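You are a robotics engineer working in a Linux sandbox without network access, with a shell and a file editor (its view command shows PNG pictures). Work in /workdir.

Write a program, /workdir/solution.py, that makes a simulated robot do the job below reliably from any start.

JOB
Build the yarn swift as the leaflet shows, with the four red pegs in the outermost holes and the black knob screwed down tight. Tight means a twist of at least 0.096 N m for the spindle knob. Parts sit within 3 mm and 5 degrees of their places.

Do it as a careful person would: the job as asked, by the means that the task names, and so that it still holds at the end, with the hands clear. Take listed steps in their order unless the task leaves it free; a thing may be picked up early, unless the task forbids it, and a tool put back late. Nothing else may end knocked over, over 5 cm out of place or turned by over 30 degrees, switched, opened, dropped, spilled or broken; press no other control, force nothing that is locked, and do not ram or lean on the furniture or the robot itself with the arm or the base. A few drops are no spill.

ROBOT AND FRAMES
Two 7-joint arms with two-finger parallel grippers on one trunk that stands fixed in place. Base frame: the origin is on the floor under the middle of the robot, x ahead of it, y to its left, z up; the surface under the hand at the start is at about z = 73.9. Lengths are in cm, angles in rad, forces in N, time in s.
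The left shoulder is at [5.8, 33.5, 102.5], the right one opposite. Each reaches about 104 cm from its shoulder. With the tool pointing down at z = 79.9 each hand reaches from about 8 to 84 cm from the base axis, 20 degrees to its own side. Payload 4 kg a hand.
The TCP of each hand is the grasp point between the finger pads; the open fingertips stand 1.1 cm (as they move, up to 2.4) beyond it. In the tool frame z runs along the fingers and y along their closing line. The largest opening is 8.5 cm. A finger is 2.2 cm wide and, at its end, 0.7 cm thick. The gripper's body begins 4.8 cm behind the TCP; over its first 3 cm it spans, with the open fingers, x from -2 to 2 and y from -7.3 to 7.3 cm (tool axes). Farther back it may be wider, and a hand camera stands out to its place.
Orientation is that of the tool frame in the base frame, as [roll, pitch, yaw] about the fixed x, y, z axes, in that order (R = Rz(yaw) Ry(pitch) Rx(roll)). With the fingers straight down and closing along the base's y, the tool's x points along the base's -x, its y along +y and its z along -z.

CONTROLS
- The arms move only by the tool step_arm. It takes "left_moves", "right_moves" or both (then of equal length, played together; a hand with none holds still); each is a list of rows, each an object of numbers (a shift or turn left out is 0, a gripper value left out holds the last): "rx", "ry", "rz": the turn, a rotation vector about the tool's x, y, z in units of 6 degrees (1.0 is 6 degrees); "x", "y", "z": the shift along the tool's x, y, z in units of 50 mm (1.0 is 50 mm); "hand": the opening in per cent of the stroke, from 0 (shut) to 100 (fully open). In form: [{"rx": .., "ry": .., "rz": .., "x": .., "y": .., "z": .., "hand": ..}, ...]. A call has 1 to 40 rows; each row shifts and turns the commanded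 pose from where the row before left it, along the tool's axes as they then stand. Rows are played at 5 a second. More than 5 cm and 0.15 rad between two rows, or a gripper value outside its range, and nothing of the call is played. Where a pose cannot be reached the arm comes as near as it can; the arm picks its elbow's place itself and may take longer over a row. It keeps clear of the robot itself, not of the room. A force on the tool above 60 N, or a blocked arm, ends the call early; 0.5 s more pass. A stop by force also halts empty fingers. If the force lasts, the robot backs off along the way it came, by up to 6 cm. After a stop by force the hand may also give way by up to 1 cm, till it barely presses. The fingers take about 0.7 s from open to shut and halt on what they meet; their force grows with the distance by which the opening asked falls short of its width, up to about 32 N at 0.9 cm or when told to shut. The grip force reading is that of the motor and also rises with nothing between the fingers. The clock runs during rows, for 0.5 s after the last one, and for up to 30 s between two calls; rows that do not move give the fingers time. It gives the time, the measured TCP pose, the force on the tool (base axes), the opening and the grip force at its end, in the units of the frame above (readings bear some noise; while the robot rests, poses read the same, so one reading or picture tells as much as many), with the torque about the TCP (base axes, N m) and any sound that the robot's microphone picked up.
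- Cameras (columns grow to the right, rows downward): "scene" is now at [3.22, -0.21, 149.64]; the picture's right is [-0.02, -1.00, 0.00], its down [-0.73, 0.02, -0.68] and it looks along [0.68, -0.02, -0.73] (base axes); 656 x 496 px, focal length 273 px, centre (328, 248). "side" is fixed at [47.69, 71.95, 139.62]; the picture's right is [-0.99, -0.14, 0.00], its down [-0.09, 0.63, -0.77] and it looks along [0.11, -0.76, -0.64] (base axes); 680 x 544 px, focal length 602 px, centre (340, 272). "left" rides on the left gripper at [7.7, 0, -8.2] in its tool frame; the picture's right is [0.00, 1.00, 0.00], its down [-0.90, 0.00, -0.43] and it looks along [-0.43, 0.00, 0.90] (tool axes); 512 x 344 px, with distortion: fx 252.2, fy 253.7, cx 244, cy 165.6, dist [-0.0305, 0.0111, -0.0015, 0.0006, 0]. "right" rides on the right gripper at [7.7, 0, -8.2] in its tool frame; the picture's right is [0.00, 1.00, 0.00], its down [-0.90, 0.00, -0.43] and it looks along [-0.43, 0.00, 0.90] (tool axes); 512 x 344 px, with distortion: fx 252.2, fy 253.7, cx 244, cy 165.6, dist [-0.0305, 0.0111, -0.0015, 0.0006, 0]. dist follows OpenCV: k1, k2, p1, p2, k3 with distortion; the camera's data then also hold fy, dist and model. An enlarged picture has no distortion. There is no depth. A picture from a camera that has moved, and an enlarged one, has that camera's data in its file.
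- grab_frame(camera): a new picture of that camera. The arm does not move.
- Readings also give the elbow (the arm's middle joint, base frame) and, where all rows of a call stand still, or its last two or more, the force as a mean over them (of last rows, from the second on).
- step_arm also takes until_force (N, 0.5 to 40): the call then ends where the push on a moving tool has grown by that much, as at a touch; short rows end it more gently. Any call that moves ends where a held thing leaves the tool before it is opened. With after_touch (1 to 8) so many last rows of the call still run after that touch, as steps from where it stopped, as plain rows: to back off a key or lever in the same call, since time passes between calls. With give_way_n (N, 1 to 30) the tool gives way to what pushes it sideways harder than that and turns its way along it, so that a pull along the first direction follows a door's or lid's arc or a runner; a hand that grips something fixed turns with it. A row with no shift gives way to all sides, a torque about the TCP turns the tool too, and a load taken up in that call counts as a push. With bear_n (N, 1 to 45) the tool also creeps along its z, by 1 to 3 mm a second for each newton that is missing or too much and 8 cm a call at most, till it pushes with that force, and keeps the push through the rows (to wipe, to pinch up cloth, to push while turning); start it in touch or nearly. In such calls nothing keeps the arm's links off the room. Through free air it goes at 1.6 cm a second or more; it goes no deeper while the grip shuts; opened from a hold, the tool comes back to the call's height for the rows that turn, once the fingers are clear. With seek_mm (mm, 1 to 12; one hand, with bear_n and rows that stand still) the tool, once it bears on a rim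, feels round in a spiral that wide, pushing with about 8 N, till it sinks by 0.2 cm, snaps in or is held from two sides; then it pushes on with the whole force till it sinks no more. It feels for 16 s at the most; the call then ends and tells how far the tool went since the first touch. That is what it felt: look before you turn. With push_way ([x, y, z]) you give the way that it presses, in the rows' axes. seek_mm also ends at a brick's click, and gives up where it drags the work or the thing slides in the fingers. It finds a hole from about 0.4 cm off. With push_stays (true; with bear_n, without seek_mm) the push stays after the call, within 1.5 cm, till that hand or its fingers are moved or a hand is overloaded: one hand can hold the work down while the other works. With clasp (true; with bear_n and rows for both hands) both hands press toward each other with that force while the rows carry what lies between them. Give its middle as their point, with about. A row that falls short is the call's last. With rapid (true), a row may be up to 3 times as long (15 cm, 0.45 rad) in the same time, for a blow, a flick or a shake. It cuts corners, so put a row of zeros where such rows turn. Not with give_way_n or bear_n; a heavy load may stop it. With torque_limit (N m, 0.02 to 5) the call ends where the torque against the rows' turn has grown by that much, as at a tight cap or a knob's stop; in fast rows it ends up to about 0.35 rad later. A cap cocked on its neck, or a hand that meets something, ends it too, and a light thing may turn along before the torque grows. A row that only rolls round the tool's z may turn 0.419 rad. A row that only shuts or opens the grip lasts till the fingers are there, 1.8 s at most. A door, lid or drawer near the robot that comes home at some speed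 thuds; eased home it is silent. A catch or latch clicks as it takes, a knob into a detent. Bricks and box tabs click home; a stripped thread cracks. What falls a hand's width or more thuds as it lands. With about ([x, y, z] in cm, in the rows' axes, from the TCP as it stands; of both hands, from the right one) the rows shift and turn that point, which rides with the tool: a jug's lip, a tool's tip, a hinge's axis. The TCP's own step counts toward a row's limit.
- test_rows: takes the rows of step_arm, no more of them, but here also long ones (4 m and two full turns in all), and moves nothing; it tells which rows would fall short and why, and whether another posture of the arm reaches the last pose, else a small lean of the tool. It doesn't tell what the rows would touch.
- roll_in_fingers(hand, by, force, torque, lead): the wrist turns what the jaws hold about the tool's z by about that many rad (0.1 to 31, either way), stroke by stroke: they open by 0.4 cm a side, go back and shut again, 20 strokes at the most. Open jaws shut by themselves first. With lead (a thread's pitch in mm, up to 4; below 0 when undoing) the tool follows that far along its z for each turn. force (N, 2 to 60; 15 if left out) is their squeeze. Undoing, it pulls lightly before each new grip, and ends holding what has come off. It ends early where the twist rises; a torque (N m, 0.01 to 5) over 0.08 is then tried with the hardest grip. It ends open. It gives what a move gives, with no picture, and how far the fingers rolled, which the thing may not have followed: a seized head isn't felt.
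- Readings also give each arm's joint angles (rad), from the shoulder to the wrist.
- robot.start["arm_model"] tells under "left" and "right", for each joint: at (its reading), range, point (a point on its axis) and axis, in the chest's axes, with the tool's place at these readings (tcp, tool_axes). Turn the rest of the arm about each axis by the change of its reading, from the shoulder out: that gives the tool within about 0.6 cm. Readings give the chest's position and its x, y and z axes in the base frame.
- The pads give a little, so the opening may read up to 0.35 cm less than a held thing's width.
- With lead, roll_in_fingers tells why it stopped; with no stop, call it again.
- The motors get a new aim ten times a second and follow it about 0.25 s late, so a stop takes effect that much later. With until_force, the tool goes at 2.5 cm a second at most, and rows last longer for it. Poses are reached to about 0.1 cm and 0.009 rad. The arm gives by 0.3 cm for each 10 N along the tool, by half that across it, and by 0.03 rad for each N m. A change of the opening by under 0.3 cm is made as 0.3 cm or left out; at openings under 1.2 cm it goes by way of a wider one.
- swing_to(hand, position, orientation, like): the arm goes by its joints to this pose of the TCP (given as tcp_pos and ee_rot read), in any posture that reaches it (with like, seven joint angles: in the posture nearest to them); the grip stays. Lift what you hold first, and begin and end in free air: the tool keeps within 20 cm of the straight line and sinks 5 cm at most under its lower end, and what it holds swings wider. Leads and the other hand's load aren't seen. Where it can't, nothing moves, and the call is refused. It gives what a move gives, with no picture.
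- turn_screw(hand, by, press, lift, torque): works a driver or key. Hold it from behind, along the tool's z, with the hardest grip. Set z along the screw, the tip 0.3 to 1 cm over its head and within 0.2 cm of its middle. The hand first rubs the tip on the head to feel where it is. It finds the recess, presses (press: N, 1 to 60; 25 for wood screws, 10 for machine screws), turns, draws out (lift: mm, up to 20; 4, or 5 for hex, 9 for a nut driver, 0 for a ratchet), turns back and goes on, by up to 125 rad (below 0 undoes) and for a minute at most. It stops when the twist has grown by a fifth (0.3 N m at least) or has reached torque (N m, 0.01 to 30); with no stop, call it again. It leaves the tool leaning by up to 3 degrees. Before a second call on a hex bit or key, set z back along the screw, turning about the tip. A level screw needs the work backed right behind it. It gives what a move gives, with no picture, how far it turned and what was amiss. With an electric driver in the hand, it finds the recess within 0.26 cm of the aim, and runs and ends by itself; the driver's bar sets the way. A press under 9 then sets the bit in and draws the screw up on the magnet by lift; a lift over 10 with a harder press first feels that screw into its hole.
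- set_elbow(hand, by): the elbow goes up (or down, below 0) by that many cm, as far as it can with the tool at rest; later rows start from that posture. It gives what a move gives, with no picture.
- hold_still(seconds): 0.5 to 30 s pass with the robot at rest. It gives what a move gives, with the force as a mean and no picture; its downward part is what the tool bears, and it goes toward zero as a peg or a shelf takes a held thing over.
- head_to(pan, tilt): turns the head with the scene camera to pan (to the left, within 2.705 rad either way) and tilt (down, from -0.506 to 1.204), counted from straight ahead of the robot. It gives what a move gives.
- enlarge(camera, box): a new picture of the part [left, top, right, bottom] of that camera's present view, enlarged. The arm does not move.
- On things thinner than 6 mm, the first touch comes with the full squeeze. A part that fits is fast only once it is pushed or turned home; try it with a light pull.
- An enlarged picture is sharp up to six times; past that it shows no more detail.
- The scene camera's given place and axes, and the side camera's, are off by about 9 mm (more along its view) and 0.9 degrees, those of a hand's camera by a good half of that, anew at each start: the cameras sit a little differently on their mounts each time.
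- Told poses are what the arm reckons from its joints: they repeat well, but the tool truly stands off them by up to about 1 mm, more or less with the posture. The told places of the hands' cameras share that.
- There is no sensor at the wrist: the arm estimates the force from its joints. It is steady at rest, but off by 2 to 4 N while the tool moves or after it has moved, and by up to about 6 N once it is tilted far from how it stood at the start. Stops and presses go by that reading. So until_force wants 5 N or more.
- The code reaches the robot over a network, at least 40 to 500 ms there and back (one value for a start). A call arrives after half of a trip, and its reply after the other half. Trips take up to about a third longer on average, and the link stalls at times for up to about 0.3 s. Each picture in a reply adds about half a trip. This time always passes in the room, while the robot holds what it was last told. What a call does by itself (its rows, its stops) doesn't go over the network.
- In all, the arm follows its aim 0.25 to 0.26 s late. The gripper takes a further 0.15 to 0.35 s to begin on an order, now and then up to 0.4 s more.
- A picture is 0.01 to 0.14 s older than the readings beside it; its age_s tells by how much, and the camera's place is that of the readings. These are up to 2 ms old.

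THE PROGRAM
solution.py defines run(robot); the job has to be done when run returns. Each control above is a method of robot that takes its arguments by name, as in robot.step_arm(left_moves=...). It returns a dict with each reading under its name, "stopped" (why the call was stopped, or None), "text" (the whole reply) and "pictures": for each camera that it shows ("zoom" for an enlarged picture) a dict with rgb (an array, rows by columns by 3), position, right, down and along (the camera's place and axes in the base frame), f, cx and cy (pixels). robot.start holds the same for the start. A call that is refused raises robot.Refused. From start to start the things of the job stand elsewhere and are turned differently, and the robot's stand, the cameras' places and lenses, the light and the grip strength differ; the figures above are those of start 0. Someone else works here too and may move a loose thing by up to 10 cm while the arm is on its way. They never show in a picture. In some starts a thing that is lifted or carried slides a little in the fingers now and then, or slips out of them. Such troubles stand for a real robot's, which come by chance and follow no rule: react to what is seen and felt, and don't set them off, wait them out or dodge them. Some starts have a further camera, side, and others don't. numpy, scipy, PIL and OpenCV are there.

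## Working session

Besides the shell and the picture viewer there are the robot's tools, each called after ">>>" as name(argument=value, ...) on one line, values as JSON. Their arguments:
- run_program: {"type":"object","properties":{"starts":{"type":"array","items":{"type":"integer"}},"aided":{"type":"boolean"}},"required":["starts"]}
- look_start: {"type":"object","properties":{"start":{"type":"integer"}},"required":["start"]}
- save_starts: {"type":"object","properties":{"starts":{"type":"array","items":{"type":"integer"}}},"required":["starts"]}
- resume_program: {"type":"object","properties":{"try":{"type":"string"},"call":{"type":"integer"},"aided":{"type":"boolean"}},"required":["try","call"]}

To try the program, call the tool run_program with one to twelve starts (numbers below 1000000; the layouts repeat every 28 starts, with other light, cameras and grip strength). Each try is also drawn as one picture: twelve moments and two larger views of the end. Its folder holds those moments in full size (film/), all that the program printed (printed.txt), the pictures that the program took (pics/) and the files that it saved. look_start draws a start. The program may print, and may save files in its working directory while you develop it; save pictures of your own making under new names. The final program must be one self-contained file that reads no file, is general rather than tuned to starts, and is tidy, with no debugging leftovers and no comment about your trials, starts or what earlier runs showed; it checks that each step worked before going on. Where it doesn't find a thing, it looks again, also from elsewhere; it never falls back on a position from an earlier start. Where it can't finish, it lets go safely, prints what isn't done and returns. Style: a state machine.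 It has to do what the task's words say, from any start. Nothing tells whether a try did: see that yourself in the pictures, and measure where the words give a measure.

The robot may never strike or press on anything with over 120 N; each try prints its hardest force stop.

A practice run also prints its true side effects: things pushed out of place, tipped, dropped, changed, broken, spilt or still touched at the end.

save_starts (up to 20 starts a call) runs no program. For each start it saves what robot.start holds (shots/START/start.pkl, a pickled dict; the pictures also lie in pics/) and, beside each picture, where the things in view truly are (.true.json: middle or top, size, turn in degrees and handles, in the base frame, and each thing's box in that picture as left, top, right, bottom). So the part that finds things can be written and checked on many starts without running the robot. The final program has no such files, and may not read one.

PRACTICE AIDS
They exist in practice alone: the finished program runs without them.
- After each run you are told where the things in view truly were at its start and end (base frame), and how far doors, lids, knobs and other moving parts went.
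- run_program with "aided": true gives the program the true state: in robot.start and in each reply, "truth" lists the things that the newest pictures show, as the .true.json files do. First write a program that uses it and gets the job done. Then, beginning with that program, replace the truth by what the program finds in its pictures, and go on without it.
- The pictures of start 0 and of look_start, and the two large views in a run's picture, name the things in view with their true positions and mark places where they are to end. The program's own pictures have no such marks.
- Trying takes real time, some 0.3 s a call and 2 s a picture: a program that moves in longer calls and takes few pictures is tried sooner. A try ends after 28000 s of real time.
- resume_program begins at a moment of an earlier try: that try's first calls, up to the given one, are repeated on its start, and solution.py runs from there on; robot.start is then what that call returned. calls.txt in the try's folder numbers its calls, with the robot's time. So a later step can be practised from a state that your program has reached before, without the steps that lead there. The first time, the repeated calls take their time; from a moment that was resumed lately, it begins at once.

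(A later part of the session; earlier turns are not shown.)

>>> run_program(starts=[2,5,6,10,11,15,18,19,28,37,40,47], aided=true)

```text
start 2: the program ran to its end; ended at 2562 s after 1174 calls; force stops 0; side effects: wj peg1 on the floor; picture: runs/035_start2/film.png
truly, at the start (base frame, cm): swift foot middle [65.1, -15.0, 78.9], turned -95.0 degrees; bearing collar middle [63.6, -41.2, 76.1], turned -52.0 degrees; pale swift arm middle [48.2, 0.0, 76.2], turned -95.0 degrees; dark swift arm middle [51.4, -32.8, 76.2], turned -95.0 degrees; red swift peg middle [66.3, 20.1, 79.9], turned -95.0 degrees; red swift peg middle [72.2, 19.6, 79.9], turned -95.0 degrees; red swift peg middle [65.8, 14.3, 79.9], turned -95.0 degrees; red swift peg middle [71.6, 13.8, 79.9], turned -95.0 degrees; spindle knob middle [59.1, -50.0, 76.8], turned 87.0 degrees; green project tray middle [59.2, -14.4, 75.8], turned -95.0 degrees
truly, at the end (base frame, cm): swift foot middle [59.6, 1.9, 78.9], turned -94.0 degrees; bearing collar middle [59.6, 1.8, 78.4], turned -12.0 degrees; pale swift arm middle [59.7, 1.9, 80.1], turned -69.0 degrees; dark swift arm middle [59.6, 1.9, 80.1], turned -159.0 degrees; red swift peg middle [18.5, 28.6, 1.6], turned 157.0 degrees; red swift peg middle [72.2, 19.6, 79.9], turned -95.0 degrees; red swift peg middle [57.1, 25.8, 76.2], turned -106.0 degrees; red swift peg middle [71.6, 13.8, 79.9], turned -95.0 degrees; spindle knob middle [59.6, 1.9, 82.6], turned -87.0 degrees
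122 THROWN
178 THROWN
Not done: seating the peg 1, seating the peg 2, seating the peg 3, seating the peg 4

start 5: the program ran to its end; ended at 2254 s after 1206 calls; force stops 0; side effects: none; picture: runs/035_start5/film.png
truly, at the start (base frame, cm): swift foot middle [64.7, -5.7, 78.3], turned -96.0 degrees; bearing collar middle [55.9, -27.8, 75.4], turned 155.0 degrees; pale swift arm middle [48.6, 15.4, 75.5], turned -96.0 degrees; dark swift arm middle [50.5, -23.4, 75.5], turned -96.0 degrees; red swift peg middle [66.5, 29.8, 79.3], turned -96.0 degrees; red swift peg middle [72.4, 29.1, 79.3], turned -96.0 degrees; red swift peg middle [65.8, 23.9, 79.3], turned -96.0 degrees; red swift peg middle [71.7, 23.3, 79.3], turned -96.0 degrees; spindle knob middle [57.6, -42.3, 76.1], turned 30.0 degrees; green project tray middle [58.7, -5.0, 75.1], turned -96.0 degrees
truly, at the end (base frame, cm): swift foot middle [58.6, 7.4, 78.3], turned -106.0 degrees; bearing collar middle [58.6, 7.3, 77.8], turned -152.0 degrees; pale swift arm middle [58.7, 7.5, 79.5], turned -73.0 degrees; dark swift arm middle [58.6, 7.5, 79.4], turned -164.0 degrees; red swift peg middle [52.8, 26.3, 83.4], turned -88.0 degrees; red swift peg middle [72.4, 29.1, 79.3], turned -96.0 degrees; red swift peg middle [61.8, 26.4, 75.6], turned 168.0 degrees; red swift peg middle [71.7, 23.3, 79.3], turned -96.0 degrees; spindle knob middle [58.6, 7.4, 82.0], turned -52.0 degrees
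106 THROWN
202 ok
Not done: seating the peg 1, seating the peg 2, seating the peg 3, seating the peg 4

start 6: the program ran to its end; ended at 2151 s after 1206 calls; force stops 0; side effects: none; picture: runs/035_start6/film.png
truly, at the start (base frame, cm): swift foot middle [60.5, 17.3, 77.7], turned -87.0 degrees; bearing collar middle [64.7, -6.7, 74.9], turned 17.0 degrees; pale swift arm middle [41.4, 35.1, 75.0], turned -87.0 degrees; dark swift arm middle [49.6, -2.1, 75.0], turned -87.0 degrees; red swift peg middle [56.4, 51.9, 78.6], turned -87.0 degrees; red swift peg middle [62.2, 52.2, 78.6], turned -87.0 degrees; red swift peg middle [56.7, 46.1, 78.6], turned -87.0 degrees; red swift peg middle [62.5, 46.4, 78.6], turned -87.0 degrees; spindle knob middle [65.3, -12.8, 75.6], turned -110.0 degrees; green project tray middle [54.5, 17.0, 74.5], turned -87.0 degrees
truly, at the end (base frame, cm): swift foot middle [60.4, 17.3, 77.7], turned -96.0 degrees; bearing collar middle [60.4, 17.3, 77.2], turned 7.0 degrees; pale swift arm middle [60.3, 17.4, 78.8], turned -54.0 degrees; dark swift arm middle [60.4, 17.4, 78.8], turned 37.0 degrees; red swift peg middle [49.1, 33.1, 82.7], turned -172.0 degrees; red swift peg middle [62.2, 52.2, 78.6], turned -87.0 degrees; red swift peg middle [41.5, 27.6, 75.0], turned 148.0 degrees; red swift peg middle [62.5, 46.4, 78.6], turned -87.0 degrees; spindle knob middle [60.4, 17.3, 81.3], turned 171.0 degrees
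187 THROWN
258 ok
Not done: seating the peg 1, seating the peg 2, seating the peg 3, seating the peg 4

start 10: the program ran to its end; ended at 2216 s after 1206 calls; force stops 0; side effects: none; picture: runs/035_start10/film.png
truly, at the start (base frame, cm): swift foot middle [70.5, -3.6, 78.0], turned -94.0 degrees; bearing collar middle [66.3, -39.3, 75.3], turned -164.0 degrees; pale swift arm middle [54.3, 15.9, 75.4], turned -94.0 degrees; dark swift arm middle [57.4, -20.8, 75.4], turned -94.0 degrees; red swift peg middle [70.8, 30.0, 78.9], turned -94.0 degrees; red swift peg middle [76.4, 29.6, 78.9], turned -94.0 degrees; red swift peg middle [70.4, 24.4, 78.9], turned -94.0 degrees; red swift peg middle [75.9, 24.0, 78.9], turned -94.0 degrees; spindle knob middle [72.4, -34.9, 75.9], turned 28.0 degrees; green project tray middle [64.5, -3.1, 75.0], turned -94.0 degrees
truly, at the end (base frame, cm): swift foot middle [64.0, 9.2, 78.0], turned -86.0 degrees; bearing collar middle [64.0, 9.2, 77.5], turned -104.0 degrees; pale swift arm middle [64.0, 9.3, 79.1], turned -69.0 degrees; dark swift arm middle [64.0, 9.3, 79.1], turned -158.0 degrees; red swift peg middle [70.8, 30.0, 78.9], turned -94.0 degrees; red swift peg middle [76.4, 29.6, 78.9], turned -94.0 degrees; red swift peg middle [57.4, 26.7, 82.9], turned -87.0 degrees; red swift peg middle [75.9, 24.0, 78.9], turned -94.0 degrees; spindle knob middle [64.0, 9.2, 81.5], turned 82.0 degrees
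374 ok
Not done: seating the peg 1, seating the peg 2, seating the peg 3, seating the peg 4

start 11: the program ran to its end; ended at 1606 s after 977 calls; force stops 0; side effects: none; picture: runs/035_start11/film.png
truly, at the start (base frame, cm): swift foot middle [63.3, -0.1, 77.3], turned -87.0 degrees; bearing collar middle [63.9, -23.8, 74.6], turned -167.0 degrees; pale swift arm middle [44.5, 17.1, 74.7], turned -87.0 degrees; dark swift arm middle [52.6, -19.0, 74.7], turned -87.0 degrees; red swift peg middle [59.0, 33.5, 78.2], turned -87.0 degrees; red swift peg middle [64.6, 33.8, 78.2], turned -87.0 degrees; red swift peg middle [59.4, 27.9, 78.2], turned -87.0 degrees; red swift peg middle [65.0, 28.2, 78.2], turned -87.0 degrees; spindle knob middle [69.3, -38.4, 75.2], turned -3.0 degrees; green project tray middle [57.3, -0.4, 74.2], turned -87.0 degrees
truly, at the end (base frame, cm): swift foot middle [63.2, -0.1, 77.3], turned -87.0 degrees; bearing collar middle [63.3, -0.1, 76.8], turned -172.0 degrees; pale swift arm middle [63.3, -0.1, 78.4], turned -55.0 degrees; dark swift arm middle [63.3, -0.1, 78.4], turned -145.0 degrees; red swift peg middle [54.4, 13.5, 80.1], turned -134.0 degrees; red swift peg middle [64.6, 33.8, 78.2], turned -87.0 degrees; red swift peg middle [50.2, 13.2, 78.0], turned -97.0 degrees; red swift peg middle [65.0, 28.2, 78.2], turned -87.0 degrees; spindle knob middle [63.2, -0.1, 80.8], turned 56.0 degrees
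49 THROWN
line_up: the pale is not seen clearly
line_up: the pale is not seen clearly
line_up: the pale is not seen clearly
line_up: the pale is not seen clearly
line_up: the pale is not seen clearly
line_up: the pale is not seen clearly
line_up: the pale is not seen clearly
Not done: seating the peg 1, seating the peg 2, seating the peg 3, seating the peg 4

start 15: the program ran to its end; ended at 2099 s after 1080 calls; force stops 0; side effects: none; picture: runs/035_start15/film.png
truly, at the start (base frame, cm): swift foot middle [70.6, 18.6, 78.0], turned -77.0 degrees; bearing collar middle [80.9, -9.3, 75.3], turned -178.0 degrees; pale swift arm middle [49.1, 32.7, 75.4], turned -77.0 degrees; dark swift arm middle [63.1, -2.1, 75.4], turned -77.0 degrees; red swift peg middle [60.9, 51.4, 79.0], turned -77.0 degrees; red swift peg middle [66.5, 52.7, 79.0], turned -77.0 degrees; red swift peg middle [62.2, 45.8, 79.0], turned -77.0 degrees; red swift peg middle [67.7, 47.1, 79.0], turned -77.0 degrees; spindle knob middle [72.5, -17.4, 76.0], turned 130.0 degrees
truly, at the end (base frame, cm): swift foot middle [70.6, 18.6, 78.0], turned -87.0 degrees; bearing collar middle [70.7, 18.6, 77.6], turned -127.0 degrees; pale swift arm middle [70.6, 18.7, 79.2], turned -45.0 degrees; dark swift arm middle [70.6, 18.7, 79.1], turned 45.0 degrees; red swift peg middle [47.0, 34.9, 75.4], turned 29.0 degrees; red swift peg middle [66.5, 52.7, 79.0], turned -77.0 degrees; red swift peg middle [60.5, 36.6, 75.4], turned 35.0 degrees; red swift peg middle [67.7, 47.1, 79.0], turned -77.0 degrees; spindle knob middle [70.6, 18.6, 81.6], turned -18.0 degrees
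29 THROWN
282 THROWN
Not done: seating the peg 1, seating the peg 2, seating the peg 3, seating the peg 4

start 18: the program ran to its end; ended at 1447 s after 821 calls; force stops 1, the hardest at 138 N; side effects: none; picture: runs/035_start18/film.png
truly, at the start (base frame, cm): swift foot middle [70.7, 16.8, 77.3], turned -78.0 degrees; bearing collar middle [77.2, -4.8, 74.6], turned -54.0 degrees; pale swift arm middle [49.1, 31.2, 74.7], turned -78.0 degrees; dark swift arm middle [63.0, -4.0, 74.7], turned -78.0 degrees; red swift peg middle [61.2, 50.0, 78.3], turned -78.0 degrees; red swift peg middle [66.8, 51.2, 78.3], turned -78.0 degrees; red swift peg middle [62.4, 44.4, 78.3], turned -78.0 degrees; red swift peg middle [68.0, 45.6, 78.3], turned -78.0 degrees; spindle knob middle [80.7, -11.5, 75.2], turned -160.0 degrees; green project tray middle [64.8, 15.5, 74.2], turned -78.0 degrees
truly, at the end (base frame, cm): swift foot middle [106.6, -30.2, 78.4], turned -78.0 degrees; bearing collar middle [106.7, -30.4, 78.8], turned -52.0 degrees; pale swift arm middle [106.4, -29.6, 77.3], turned -90.0 degrees; dark swift arm middle [106.4, -29.6, 77.3], turned -177.0 degrees; red swift peg middle [76.9, 13.2, 74.7], turned 146.0 degrees; red swift peg middle [66.8, 51.2, 78.3], turned -78.0 degrees; red swift peg middle [62.4, 44.4, 78.3], turned -78.0 degrees; red swift peg middle [68.0, 45.6, 78.3], turned -78.0 degrees; spindle knob middle [106.0, -28.6, 75.2], turned -36.0 degrees
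140 THROWN
survey: the pale is not seen clearly
survey: the pale is not seen clearly
survey: the pale is not seen clearly
survey: the pale is not seen clearly
survey: the pale is not seen clearly
survey: the pale is not seen clearly
survey: the pale is not seen clearly
Not done: seating the peg 1, seating the peg 2, seating the peg 3, seating the peg 4

start 19: the program ran to its end; ended at 1882 s after 1168 calls; force stops 0; side effects: none; picture: runs/035_start19/film.png
truly, at the start (base frame, cm): swift foot middle [71.6, 10.6, 79.0], turned -81.0 degrees; bearing collar middle [80.5, -22.4, 76.1], turned -111.0 degrees; pale swift arm middle [50.5, 26.6, 76.2], turned -81.0 degrees; dark swift arm middle [62.8, -10.2, 76.2], turned -81.0 degrees; red swift peg middle [63.9, 45.2, 80.0], turned -81.0 degrees; red swift peg middle [69.8, 46.1, 80.0], turned -81.0 degrees; red swift peg middle [64.9, 39.4, 80.0], turned -81.0 degrees; red swift peg middle [70.7, 40.3, 80.0], turned -81.0 degrees; spindle knob middle [58.3, -14.4, 76.8], turned 78.0 degrees
truly, at the end (base frame, cm): swift foot middle [62.2, 21.2, 79.0], turned -95.0 degrees; bearing collar middle [62.2, 21.2, 78.5], turned -116.0 degrees; pale swift arm middle [62.2, 21.2, 80.2], turned -73.0 degrees; dark swift arm middle [62.2, 21.2, 80.1], turned 15.0 degrees; red swift peg middle [45.4, 40.3, 76.6], turned -77.0 degrees; red swift peg middle [69.6, 46.3, 80.0], turned -81.0 degrees; red swift peg middle [52.6, 33.6, 76.3], turned 61.0 degrees; red swift peg middle [56.8, 47.9, 76.3], turned -53.0 degrees; spindle knob middle [62.2, 21.2, 82.7], turned 55.0 degrees
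fetch: the collar is not in the hand
line_up: the collar is not in the hand
90 THROWN
0 THROWN
152 THROWN
Not done: seating the peg 1, seating the peg 2, seating the peg 3, seating the peg 4

start 28: the program ran to its end; ended at 2685 s after 1206 calls; force stops 0; side effects: none; picture: runs/035_start28/film.png
truly, at the start (base frame, cm): swift foot middle [67.4, -1.4, 78.0], turned -96.0 degrees; bearing collar middle [60.8, -29.8, 75.3], turned -61.0 degrees; pale swift arm middle [50.0, 12.4, 75.4], turned 82.0 degrees; dark swift arm middle [53.6, -18.7, 75.4], turned -96.0 degrees; red swift peg middle [68.8, 33.0, 79.0], turned -96.0 degrees; red swift peg middle [74.5, 32.4, 79.0], turned -96.0 degrees; red swift peg middle [68.2, 27.3, 79.0], turned -96.0 degrees; red swift peg middle [73.9, 26.7, 79.0], turned -96.0 degrees; spindle knob middle [58.3, -34.8, 75.9], turned -104.0 degrees; green project tray middle [61.4, -0.8, 74.9], turned -96.0 degrees
truly, at the end (base frame, cm): swift foot middle [61.3, 11.3, 78.0], turned -105.0 degrees; bearing collar middle [61.3, 11.3, 77.6], turned -71.0 degrees; pale swift arm middle [61.3, 11.3, 79.2], turned -71.0 degrees; dark swift arm middle [61.3, 11.3, 79.2], turned 19.0 degrees; red swift peg middle [55.2, 29.4, 83.1], turned -71.0 degrees; red swift peg middle [74.5, 32.5, 79.0], turned -96.0 degrees; red swift peg middle [45.9, 28.0, 75.2], turned -116.0 degrees; red swift peg middle [73.9, 26.7, 79.0], turned -96.0 degrees; spindle knob middle [61.3, 11.3, 81.6], turned 179.0 degrees
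14 THROWN
320 ok
Not done: seating the peg 1, seating the peg 2, seating the peg 3, seating the peg 4

start 37: the program ran to its end; ended at 51 s after 26 calls; force stops 0; side effects: none; picture: runs/035_start37/film.png
truly, at the start (base frame, cm): swift foot middle [74.4, 14.7, 77.2], turned -86.0 degrees; bearing collar middle [73.7, -16.5, 74.4], turned 155.0 degrees; pale swift arm middle [55.2, 32.4, 74.5], turned -86.0 degrees; dark swift arm middle [63.6, -4.7, 74.5], turned -86.0 degrees; red swift peg middle [70.1, 49.2, 78.2], turned -86.0 degrees; red swift peg middle [75.9, 49.5, 78.2], turned -86.0 degrees; red swift peg middle [70.5, 43.4, 78.2], turned -86.0 degrees; red swift peg middle [76.2, 43.8, 78.2], turned -86.0 degrees; spindle knob middle [71.8, -10.6, 75.1], turned 107.0 degrees
truly, at the end (base frame, cm): swift foot middle [74.4, 14.7, 77.2], turned -86.0 degrees; bearing collar middle [73.7, -16.5, 74.4], turned 155.0 degrees; pale swift arm middle [55.2, 32.4, 74.5], turned -86.0 degrees; dark swift arm middle [63.6, -4.7, 74.5], turned -86.0 degrees; red swift peg middle [70.1, 49.2, 78.2], turned -86.0 degrees; red swift peg middle [75.9, 49.5, 78.2], turned -86.0 degrees; red swift peg middle [70.5, 43.4, 78.2], turned -86.0 degrees; red swift peg middle [76.2, 43.8, 78.2], turned -86.0 degrees; spindle knob middle [71.8, -10.6, 75.1], turned 107.0 degrees
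calibrate: the pale arm is not in sight
calibrate: the pale arm is not in sight
calibrate: the pale arm is not in sight
calibrate: the pale arm is not in sight
calibrate: the pale arm is not in sight
calibrate: the pale arm is not in sight
calibrate: the pale arm is not in sight
Not done: seating the collar, seating the pale, seating the dark, seating the knob, seating the peg 1, seating the peg 2, seating the peg 3, seating the peg 4, tightening the knob

start 40: the program ran to its end; ended at 1894 s after 1018 calls; force stops 0; side effects: wj peg2 on the floor; picture: runs/035_start40/film.png
truly, at the start (base frame, cm): swift foot middle [76.6, 15.4, 78.6], turned -82.0 degrees; bearing collar middle [76.8, -16.6, 75.9], turned -14.0 degrees; pale swift arm middle [56.1, 31.3, 76.0], turned -82.0 degrees; dark swift arm middle [67.5, -4.9, 76.0], turned -82.0 degrees; red swift peg middle [69.4, 49.2, 79.6], turned -82.0 degrees; red swift peg middle [75.1, 50.1, 79.6], turned -82.0 degrees; red swift peg middle [70.3, 43.5, 79.6], turned -82.0 degrees; red swift peg middle [76.0, 44.4, 79.6], turned -82.0 degrees; spindle knob middle [73.2, -10.5, 76.5], turned 112.0 degrees
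truly, at the end (base frame, cm): swift foot middle [67.4, 26.3, 78.6], turned -92.0 degrees; bearing collar middle [67.4, 26.3, 78.2], turned -28.0 degrees; pale swift arm middle [67.4, 26.2, 79.8], turned -28.0 degrees; dark swift arm middle [67.4, 26.2, 79.8], turned 60.0 degrees; red swift peg middle [54.9, 41.0, 76.0], turned -91.0 degrees; red swift peg middle [23.8, 68.5, 1.4], turned 38.0 degrees; red swift peg middle [68.8, 52.5, 76.0], turned 101.0 degrees; red swift peg middle [75.1, 45.0, 79.8], turned -75.0 degrees; spindle knob middle [67.4, 26.3, 82.3], turned 17.0 degrees
3 THROWN
1 THROWN
fetch: the hand met something above the peg 2
fetch: the hand met something above the peg 2
150 THROWN
Traceback (most recent call last):
  File "solution.py", line 2243, in run
    B.run()
    ~~~~~^^
  File "solution.py", line 1579, in run
    state = getattr(self, state.name.lower())()
  File "solution.py", line 2328, in <lambda>
    Builder.choose = lambda self: State.END if len(REC.log) > BUDGET - 100 else _choose(self)
                                                                                ~~~~~~~^^^^^^
  File "solution.py", line 2200, in g
    r = f(self, *a)
  File "solution.py", line 1656, in choose
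    self.pair_peg_and_hole()
    ~~~~~~~~~~~~~~~~~~~~~~^^
  File "solution.py", line 2268, in pair
    if not good: raise ValueError('no peg left')
                 ^^^^^^^^^^^^^^^^^^^^^^^^^^^^^^^
ValueError: no peg left

start 47: the program ran to its end; ended at 2322 s after 1207 calls; force stops 0; side effects: none; picture: runs/035_start47/film.png
truly, at the start (base frame, cm): swift foot middle [71.6, 10.6, 79.0], turned -81.0 degrees; bearing collar middle [80.5, -22.4, 76.1], turned -111.0 degrees; pale swift arm middle [50.5, 26.6, 76.2], turned -81.0 degrees; dark swift arm middle [62.8, -10.2, 76.2], turned -81.0 degrees; red swift peg middle [63.9, 45.2, 80.0], turned -81.0 degrees; red swift peg middle [69.8, 46.1, 80.0], turned -81.0 degrees; red swift peg middle [64.9, 39.4, 80.0], turned -81.0 degrees; red swift peg middle [70.7, 40.3, 80.0], turned -81.0 degrees; spindle knob middle [58.3, -14.4, 76.8], turned 78.0 degrees; green project tray middle [65.7, 9.7, 75.8], turned -81.0 degrees
truly, at the end (base frame, cm): swift foot middle [62.7, 21.1, 79.0], turned -91.0 degrees; bearing collar middle [62.7, 21.0, 78.5], turned -57.0 degrees; pale swift arm middle [62.8, 21.0, 80.2], turned -56.0 degrees; dark swift arm middle [62.7, 21.0, 80.1], turned 33.0 degrees; red swift peg middle [51.9, 37.4, 84.2], turned -138.0 degrees; red swift peg middle [69.8, 46.1, 80.0], turned -81.0 degrees; red swift peg middle [64.9, 39.4, 80.0], turned -81.0 degrees; red swift peg middle [70.7, 40.3, 80.0], turned -81.0 degrees; spindle knob middle [62.7, 21.1, 82.7], turned 55.0 degrees
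373 ok
Not done: seating the peg 1, seating the peg 2, seating the peg 3, seating the peg 4
```

```bash
cd /workdir && ls && wc -l src/* && cat dev/k1.py && cat dev/x_kick2.py
```

```text
__pycache__
dev
pics
runs
shots
solution.py
src
start0
   127 src/a_geom.py
   270 src/b_parts.py
   188 src/c_fit.py
    44 src/d_calib.py
   260 src/e_find.py
   204 src/f_arm.py
   140 src/g_plan.py
   130 src/h_scene.py
   108 src/i_route.py
    75 src/j_watch.py
   588 src/k_job.py
  2134 total
import pickle,glob,numpy as np,collections,sys
R=[]
w=lambda a:(a+180)%360-180
for d in sorted(glob.glob(f'/workdir/runs/{sys.argv[1]}')):
    try: C=pickle.load(open(d+'/cyc.pkl','rb'))
    except: continue
    for c in C:
        p,b=c['pegs'],c['bars']; c['run']=d.split('_')[-1]
        k=lambda i: p[i+1] is None or abs(w(p[i+1][0]-p[i][0]))>=4 or (b[i] and b[i+1] and abs(w(b[i+1][0][0]-b[i][0][0]))>=2)
        c['k1']=bool(k(0)); c['t1']=p[1] is None
        c['k2']=p[1] is not None and bool(k(1)); c['t2']=p[1] is not None and p[2] is None
        R.append(c)
def tab(name,key,S=None):
    g=collections.defaultdict(list)
    for c in S or R: g[key(c)].append(c)
    print(name)
    for k in sorted(g):
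        n=len(g[k]); print('  ',k,n,'grip kick',sum(c['k1'] for c in g[k]),'lost',sum(c['t1'] for c in g[k]),'| release kick',sum(c['k2'] for c in g[k]),f"({100*np.mean([c['k2'] for c in g[k]]):.1f}%)",'lost',sum(c['t2'] for c in g[k]))
if __name__=='__main__':
    tab('all',lambda c:0); tab('tilt',lambda c:c['tilt']); tab('dz',lambda c:c['dz']); tab('gap',lambda c:c['gap']); tab('way',lambda c:(c['way']%2) if c['tilt'] else -1)
    tab('run',lambda c:c['run']); tab('dz/tilt',lambda c:(c['dz'],c['tilt']>0.6))

# ---- experiment: cheap release cycles with the peg captive under the palm
SEATS.update({"peg 1": in_hole("pale", -1), "peg 2": in_hole("pale", 1), "peg 3": in_hole("dark", -1), "peg 4": in_hole("dark", 1)})
BUDGET = 1350
CYC, LOST = [], []
_seat, _confirm, _choose = Builder.seat, Builder.confirm, Builder.choose
def _near(p):
    P = [t for t in REC.truth if 'red swift peg' in t['name']]
    return min(P, key=lambda t: length(p - t['centre'])) if P else None
def _bars(): return [(t['yaw'], t['tilt']) for k in ('pale', 'dark') for t in REC.truth if k + ' swift' in t['name']]
def pair(self):
    scene, loose = self.scene, self.scene.loose
    good = [n for n in scene.waiting() if loose[n].upright]
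    if not good: raise ValueError('no peg left')
    arm = self.nearest_arm(loose[good[0]].place)
    self.name = min(("peg 1", "peg 2"), key=lambda name: arm.span(scene.on_seat(name).place))
    peg = min(good, key=lambda name: Route(self.arms, scene, name, self.goal()).cost())
    loose[self.name], loose[peg] = loose[peg], loose[self.name]
def confirm(self, name):
    if not (name in self.scene.loose and self.scene.loose[name].place[0] > 150): _confirm(self, name)
def seat(self):
    if not self.name.startswith('peg'): return _seat(self)
    arm, scene = self.arm, self.scene
    if not self.sink_peg(SEATS[self.name].depth * scene.scale): return State.LINE_UP
    peg = arm.held; arm.load = None; top = self.watcher.level + self.watcher.bias[2]
    pct = lambda o: {'hand': 100 * o / WIDE_OPEN}
    wide = pct(opening_for(peg) - 0.8)
    arm.step([pct(arm.opening + 0.2)] + [row()] * 5 + [wide])
    rng = np.random.default_rng(int(abs(peg.place[0] * 1e5))); mid = peg.middle
    def check():
        t = _near(mid)
        return t if t and t['tilt'] < 10 and length((mid - t['centre'])[:2]) < 2.5 and abs(mid[2] - t['centre'][2]) < 1.0 else None
    def exact(): return arm.tool
    t = check(); n = 0; h = arm.stance.heading; off = np.zeros(3); acc = 0.0; c0 = np.array(t['centre']) if t else 0; base = peg.place[:2].copy()
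    while t and len(REC.log) < BUDGET:
        d = (np.array(t['centre']) - c0) * (1, 1, 0)
        if length(d) > 0.25: c0 = c0 + d; mid = mid + d; base += d[:2]; n += -n % 15
        if n % 15 == 0:
            for _ in range(9):
                lean, deep = rng.choice([0, -15, -15, -28]) * DEG, bool(rng.integers(3) == 0)
                A = tool_axes(h, lean); tips = max(7.33 * scene.scale - 7.19 + 0.3, 0.3 + PAD * abs(np.sin(lean)))
                S = Stance(np.r_[base, top + (tips + 2 * np.cos(lean) if deep else 3.17)] - A[:, 2] * 0.39, h, lean)
                if arm.reaches(S, 1): break
            arm.move(S, step=0.3); t = check()
            if not t: break
        if abs(acc) > 0.1: d = -np.sign(acc) * 0.08 * arm.tool[:3, 1]; arm.nudge(d); base += d[:2]; acc = 0.0
        n += 1
        G = exact(); A = G[:3, :3]; b0 = _bars()
        fa = 1.4 * rng.choice([-1, 1]) if rng.random() < 0.05 else rng.choice([0, 0, 0.55, -0.55]); tilt, way = abs(fa), 1 if fa > 0 else 3
        dz = rng.choice([0.2, 0.1, 0.1, 0, 0, -0.1, -0.1]); gap = 0.2
        spin = np.array([0, fa * DEG, 0]); shift = (UP * dz) @ A + np.cross(spin, 2.5 * UP @ A)
        arm.step([{'hand': 0}, row(), row(shift, spin), row()]); t1 = check(); b1 = _bars(); w = float(arm.opening); T1 = exact()
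        arm.step([pct(w + gap)] + [row()] * 4 + [wide] + [row(-shift, -spin), row()])
        t2 = check() if t1 else None; M = seen_from(G, T1)
        if t1: acc = 0.7 * acc + 0.6 * (np.array(t1['centre']) - t['centre']) @ A[:, 1]
        radial = (mid - scene.loose['foot'].place) * (1, 1, 0); radial /= length(radial)
        CYC.append(dict(call=len(REC.log), tilt=float(tilt), way=int(way), dz=float(dz), gap=float(gap), mv=(T1 - G)[:3, 3].round(3).tolist(), rot=np.degrees(turn_vector(M[:3, :3])).round(2).tolist(), deep=deep,
                        radial=(radial @ A).round(2).tolist(), w=w, bars=(b0, b1, _bars()), pegs=[x and (x['yaw'], x['tilt'], x['centre']) for x in (t, t1, t2)], lean=float(lean), scale=float(scene.scale)))
        t = t2
        if n % 50 == 0: pickle.dump(CYC, open('cyc.pkl', 'wb'))
    pickle.dump(CYC, open('cyc.pkl', 'wb'))
    print(n, 'ok' if t else 'THROWN')
    arm.move(arm.stance.shifted(UP * 11), step=1.0)
    LOST.append(1)
    scene.loose[self.name] = peg.at(pose((200, 20 * len(LOST), 75), turn([0, np.pi / 2, 0])))
    return State.END if len(LOST) == 4 or len(REC.log) > BUDGET - 150 else State.SURVEY
LASTPIC = [None]
_keep = Rec.keep
def keep(s, name, kw, reply):
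    if name == 'step_arm': s.truth = reply.get('truth', [])
    _keep(s, name, kw, reply)
Rec.keep = keep
Builder.seat, Builder.confirm, Builder.pair_peg_and_hole = seat, confirm, pair
Builder.choose = lambda self: State.END if len(REC.log) > BUDGET - 100 else _choose(self)
Builder.push = lambda self: State.END
MOST_SETBACKS = 6
```

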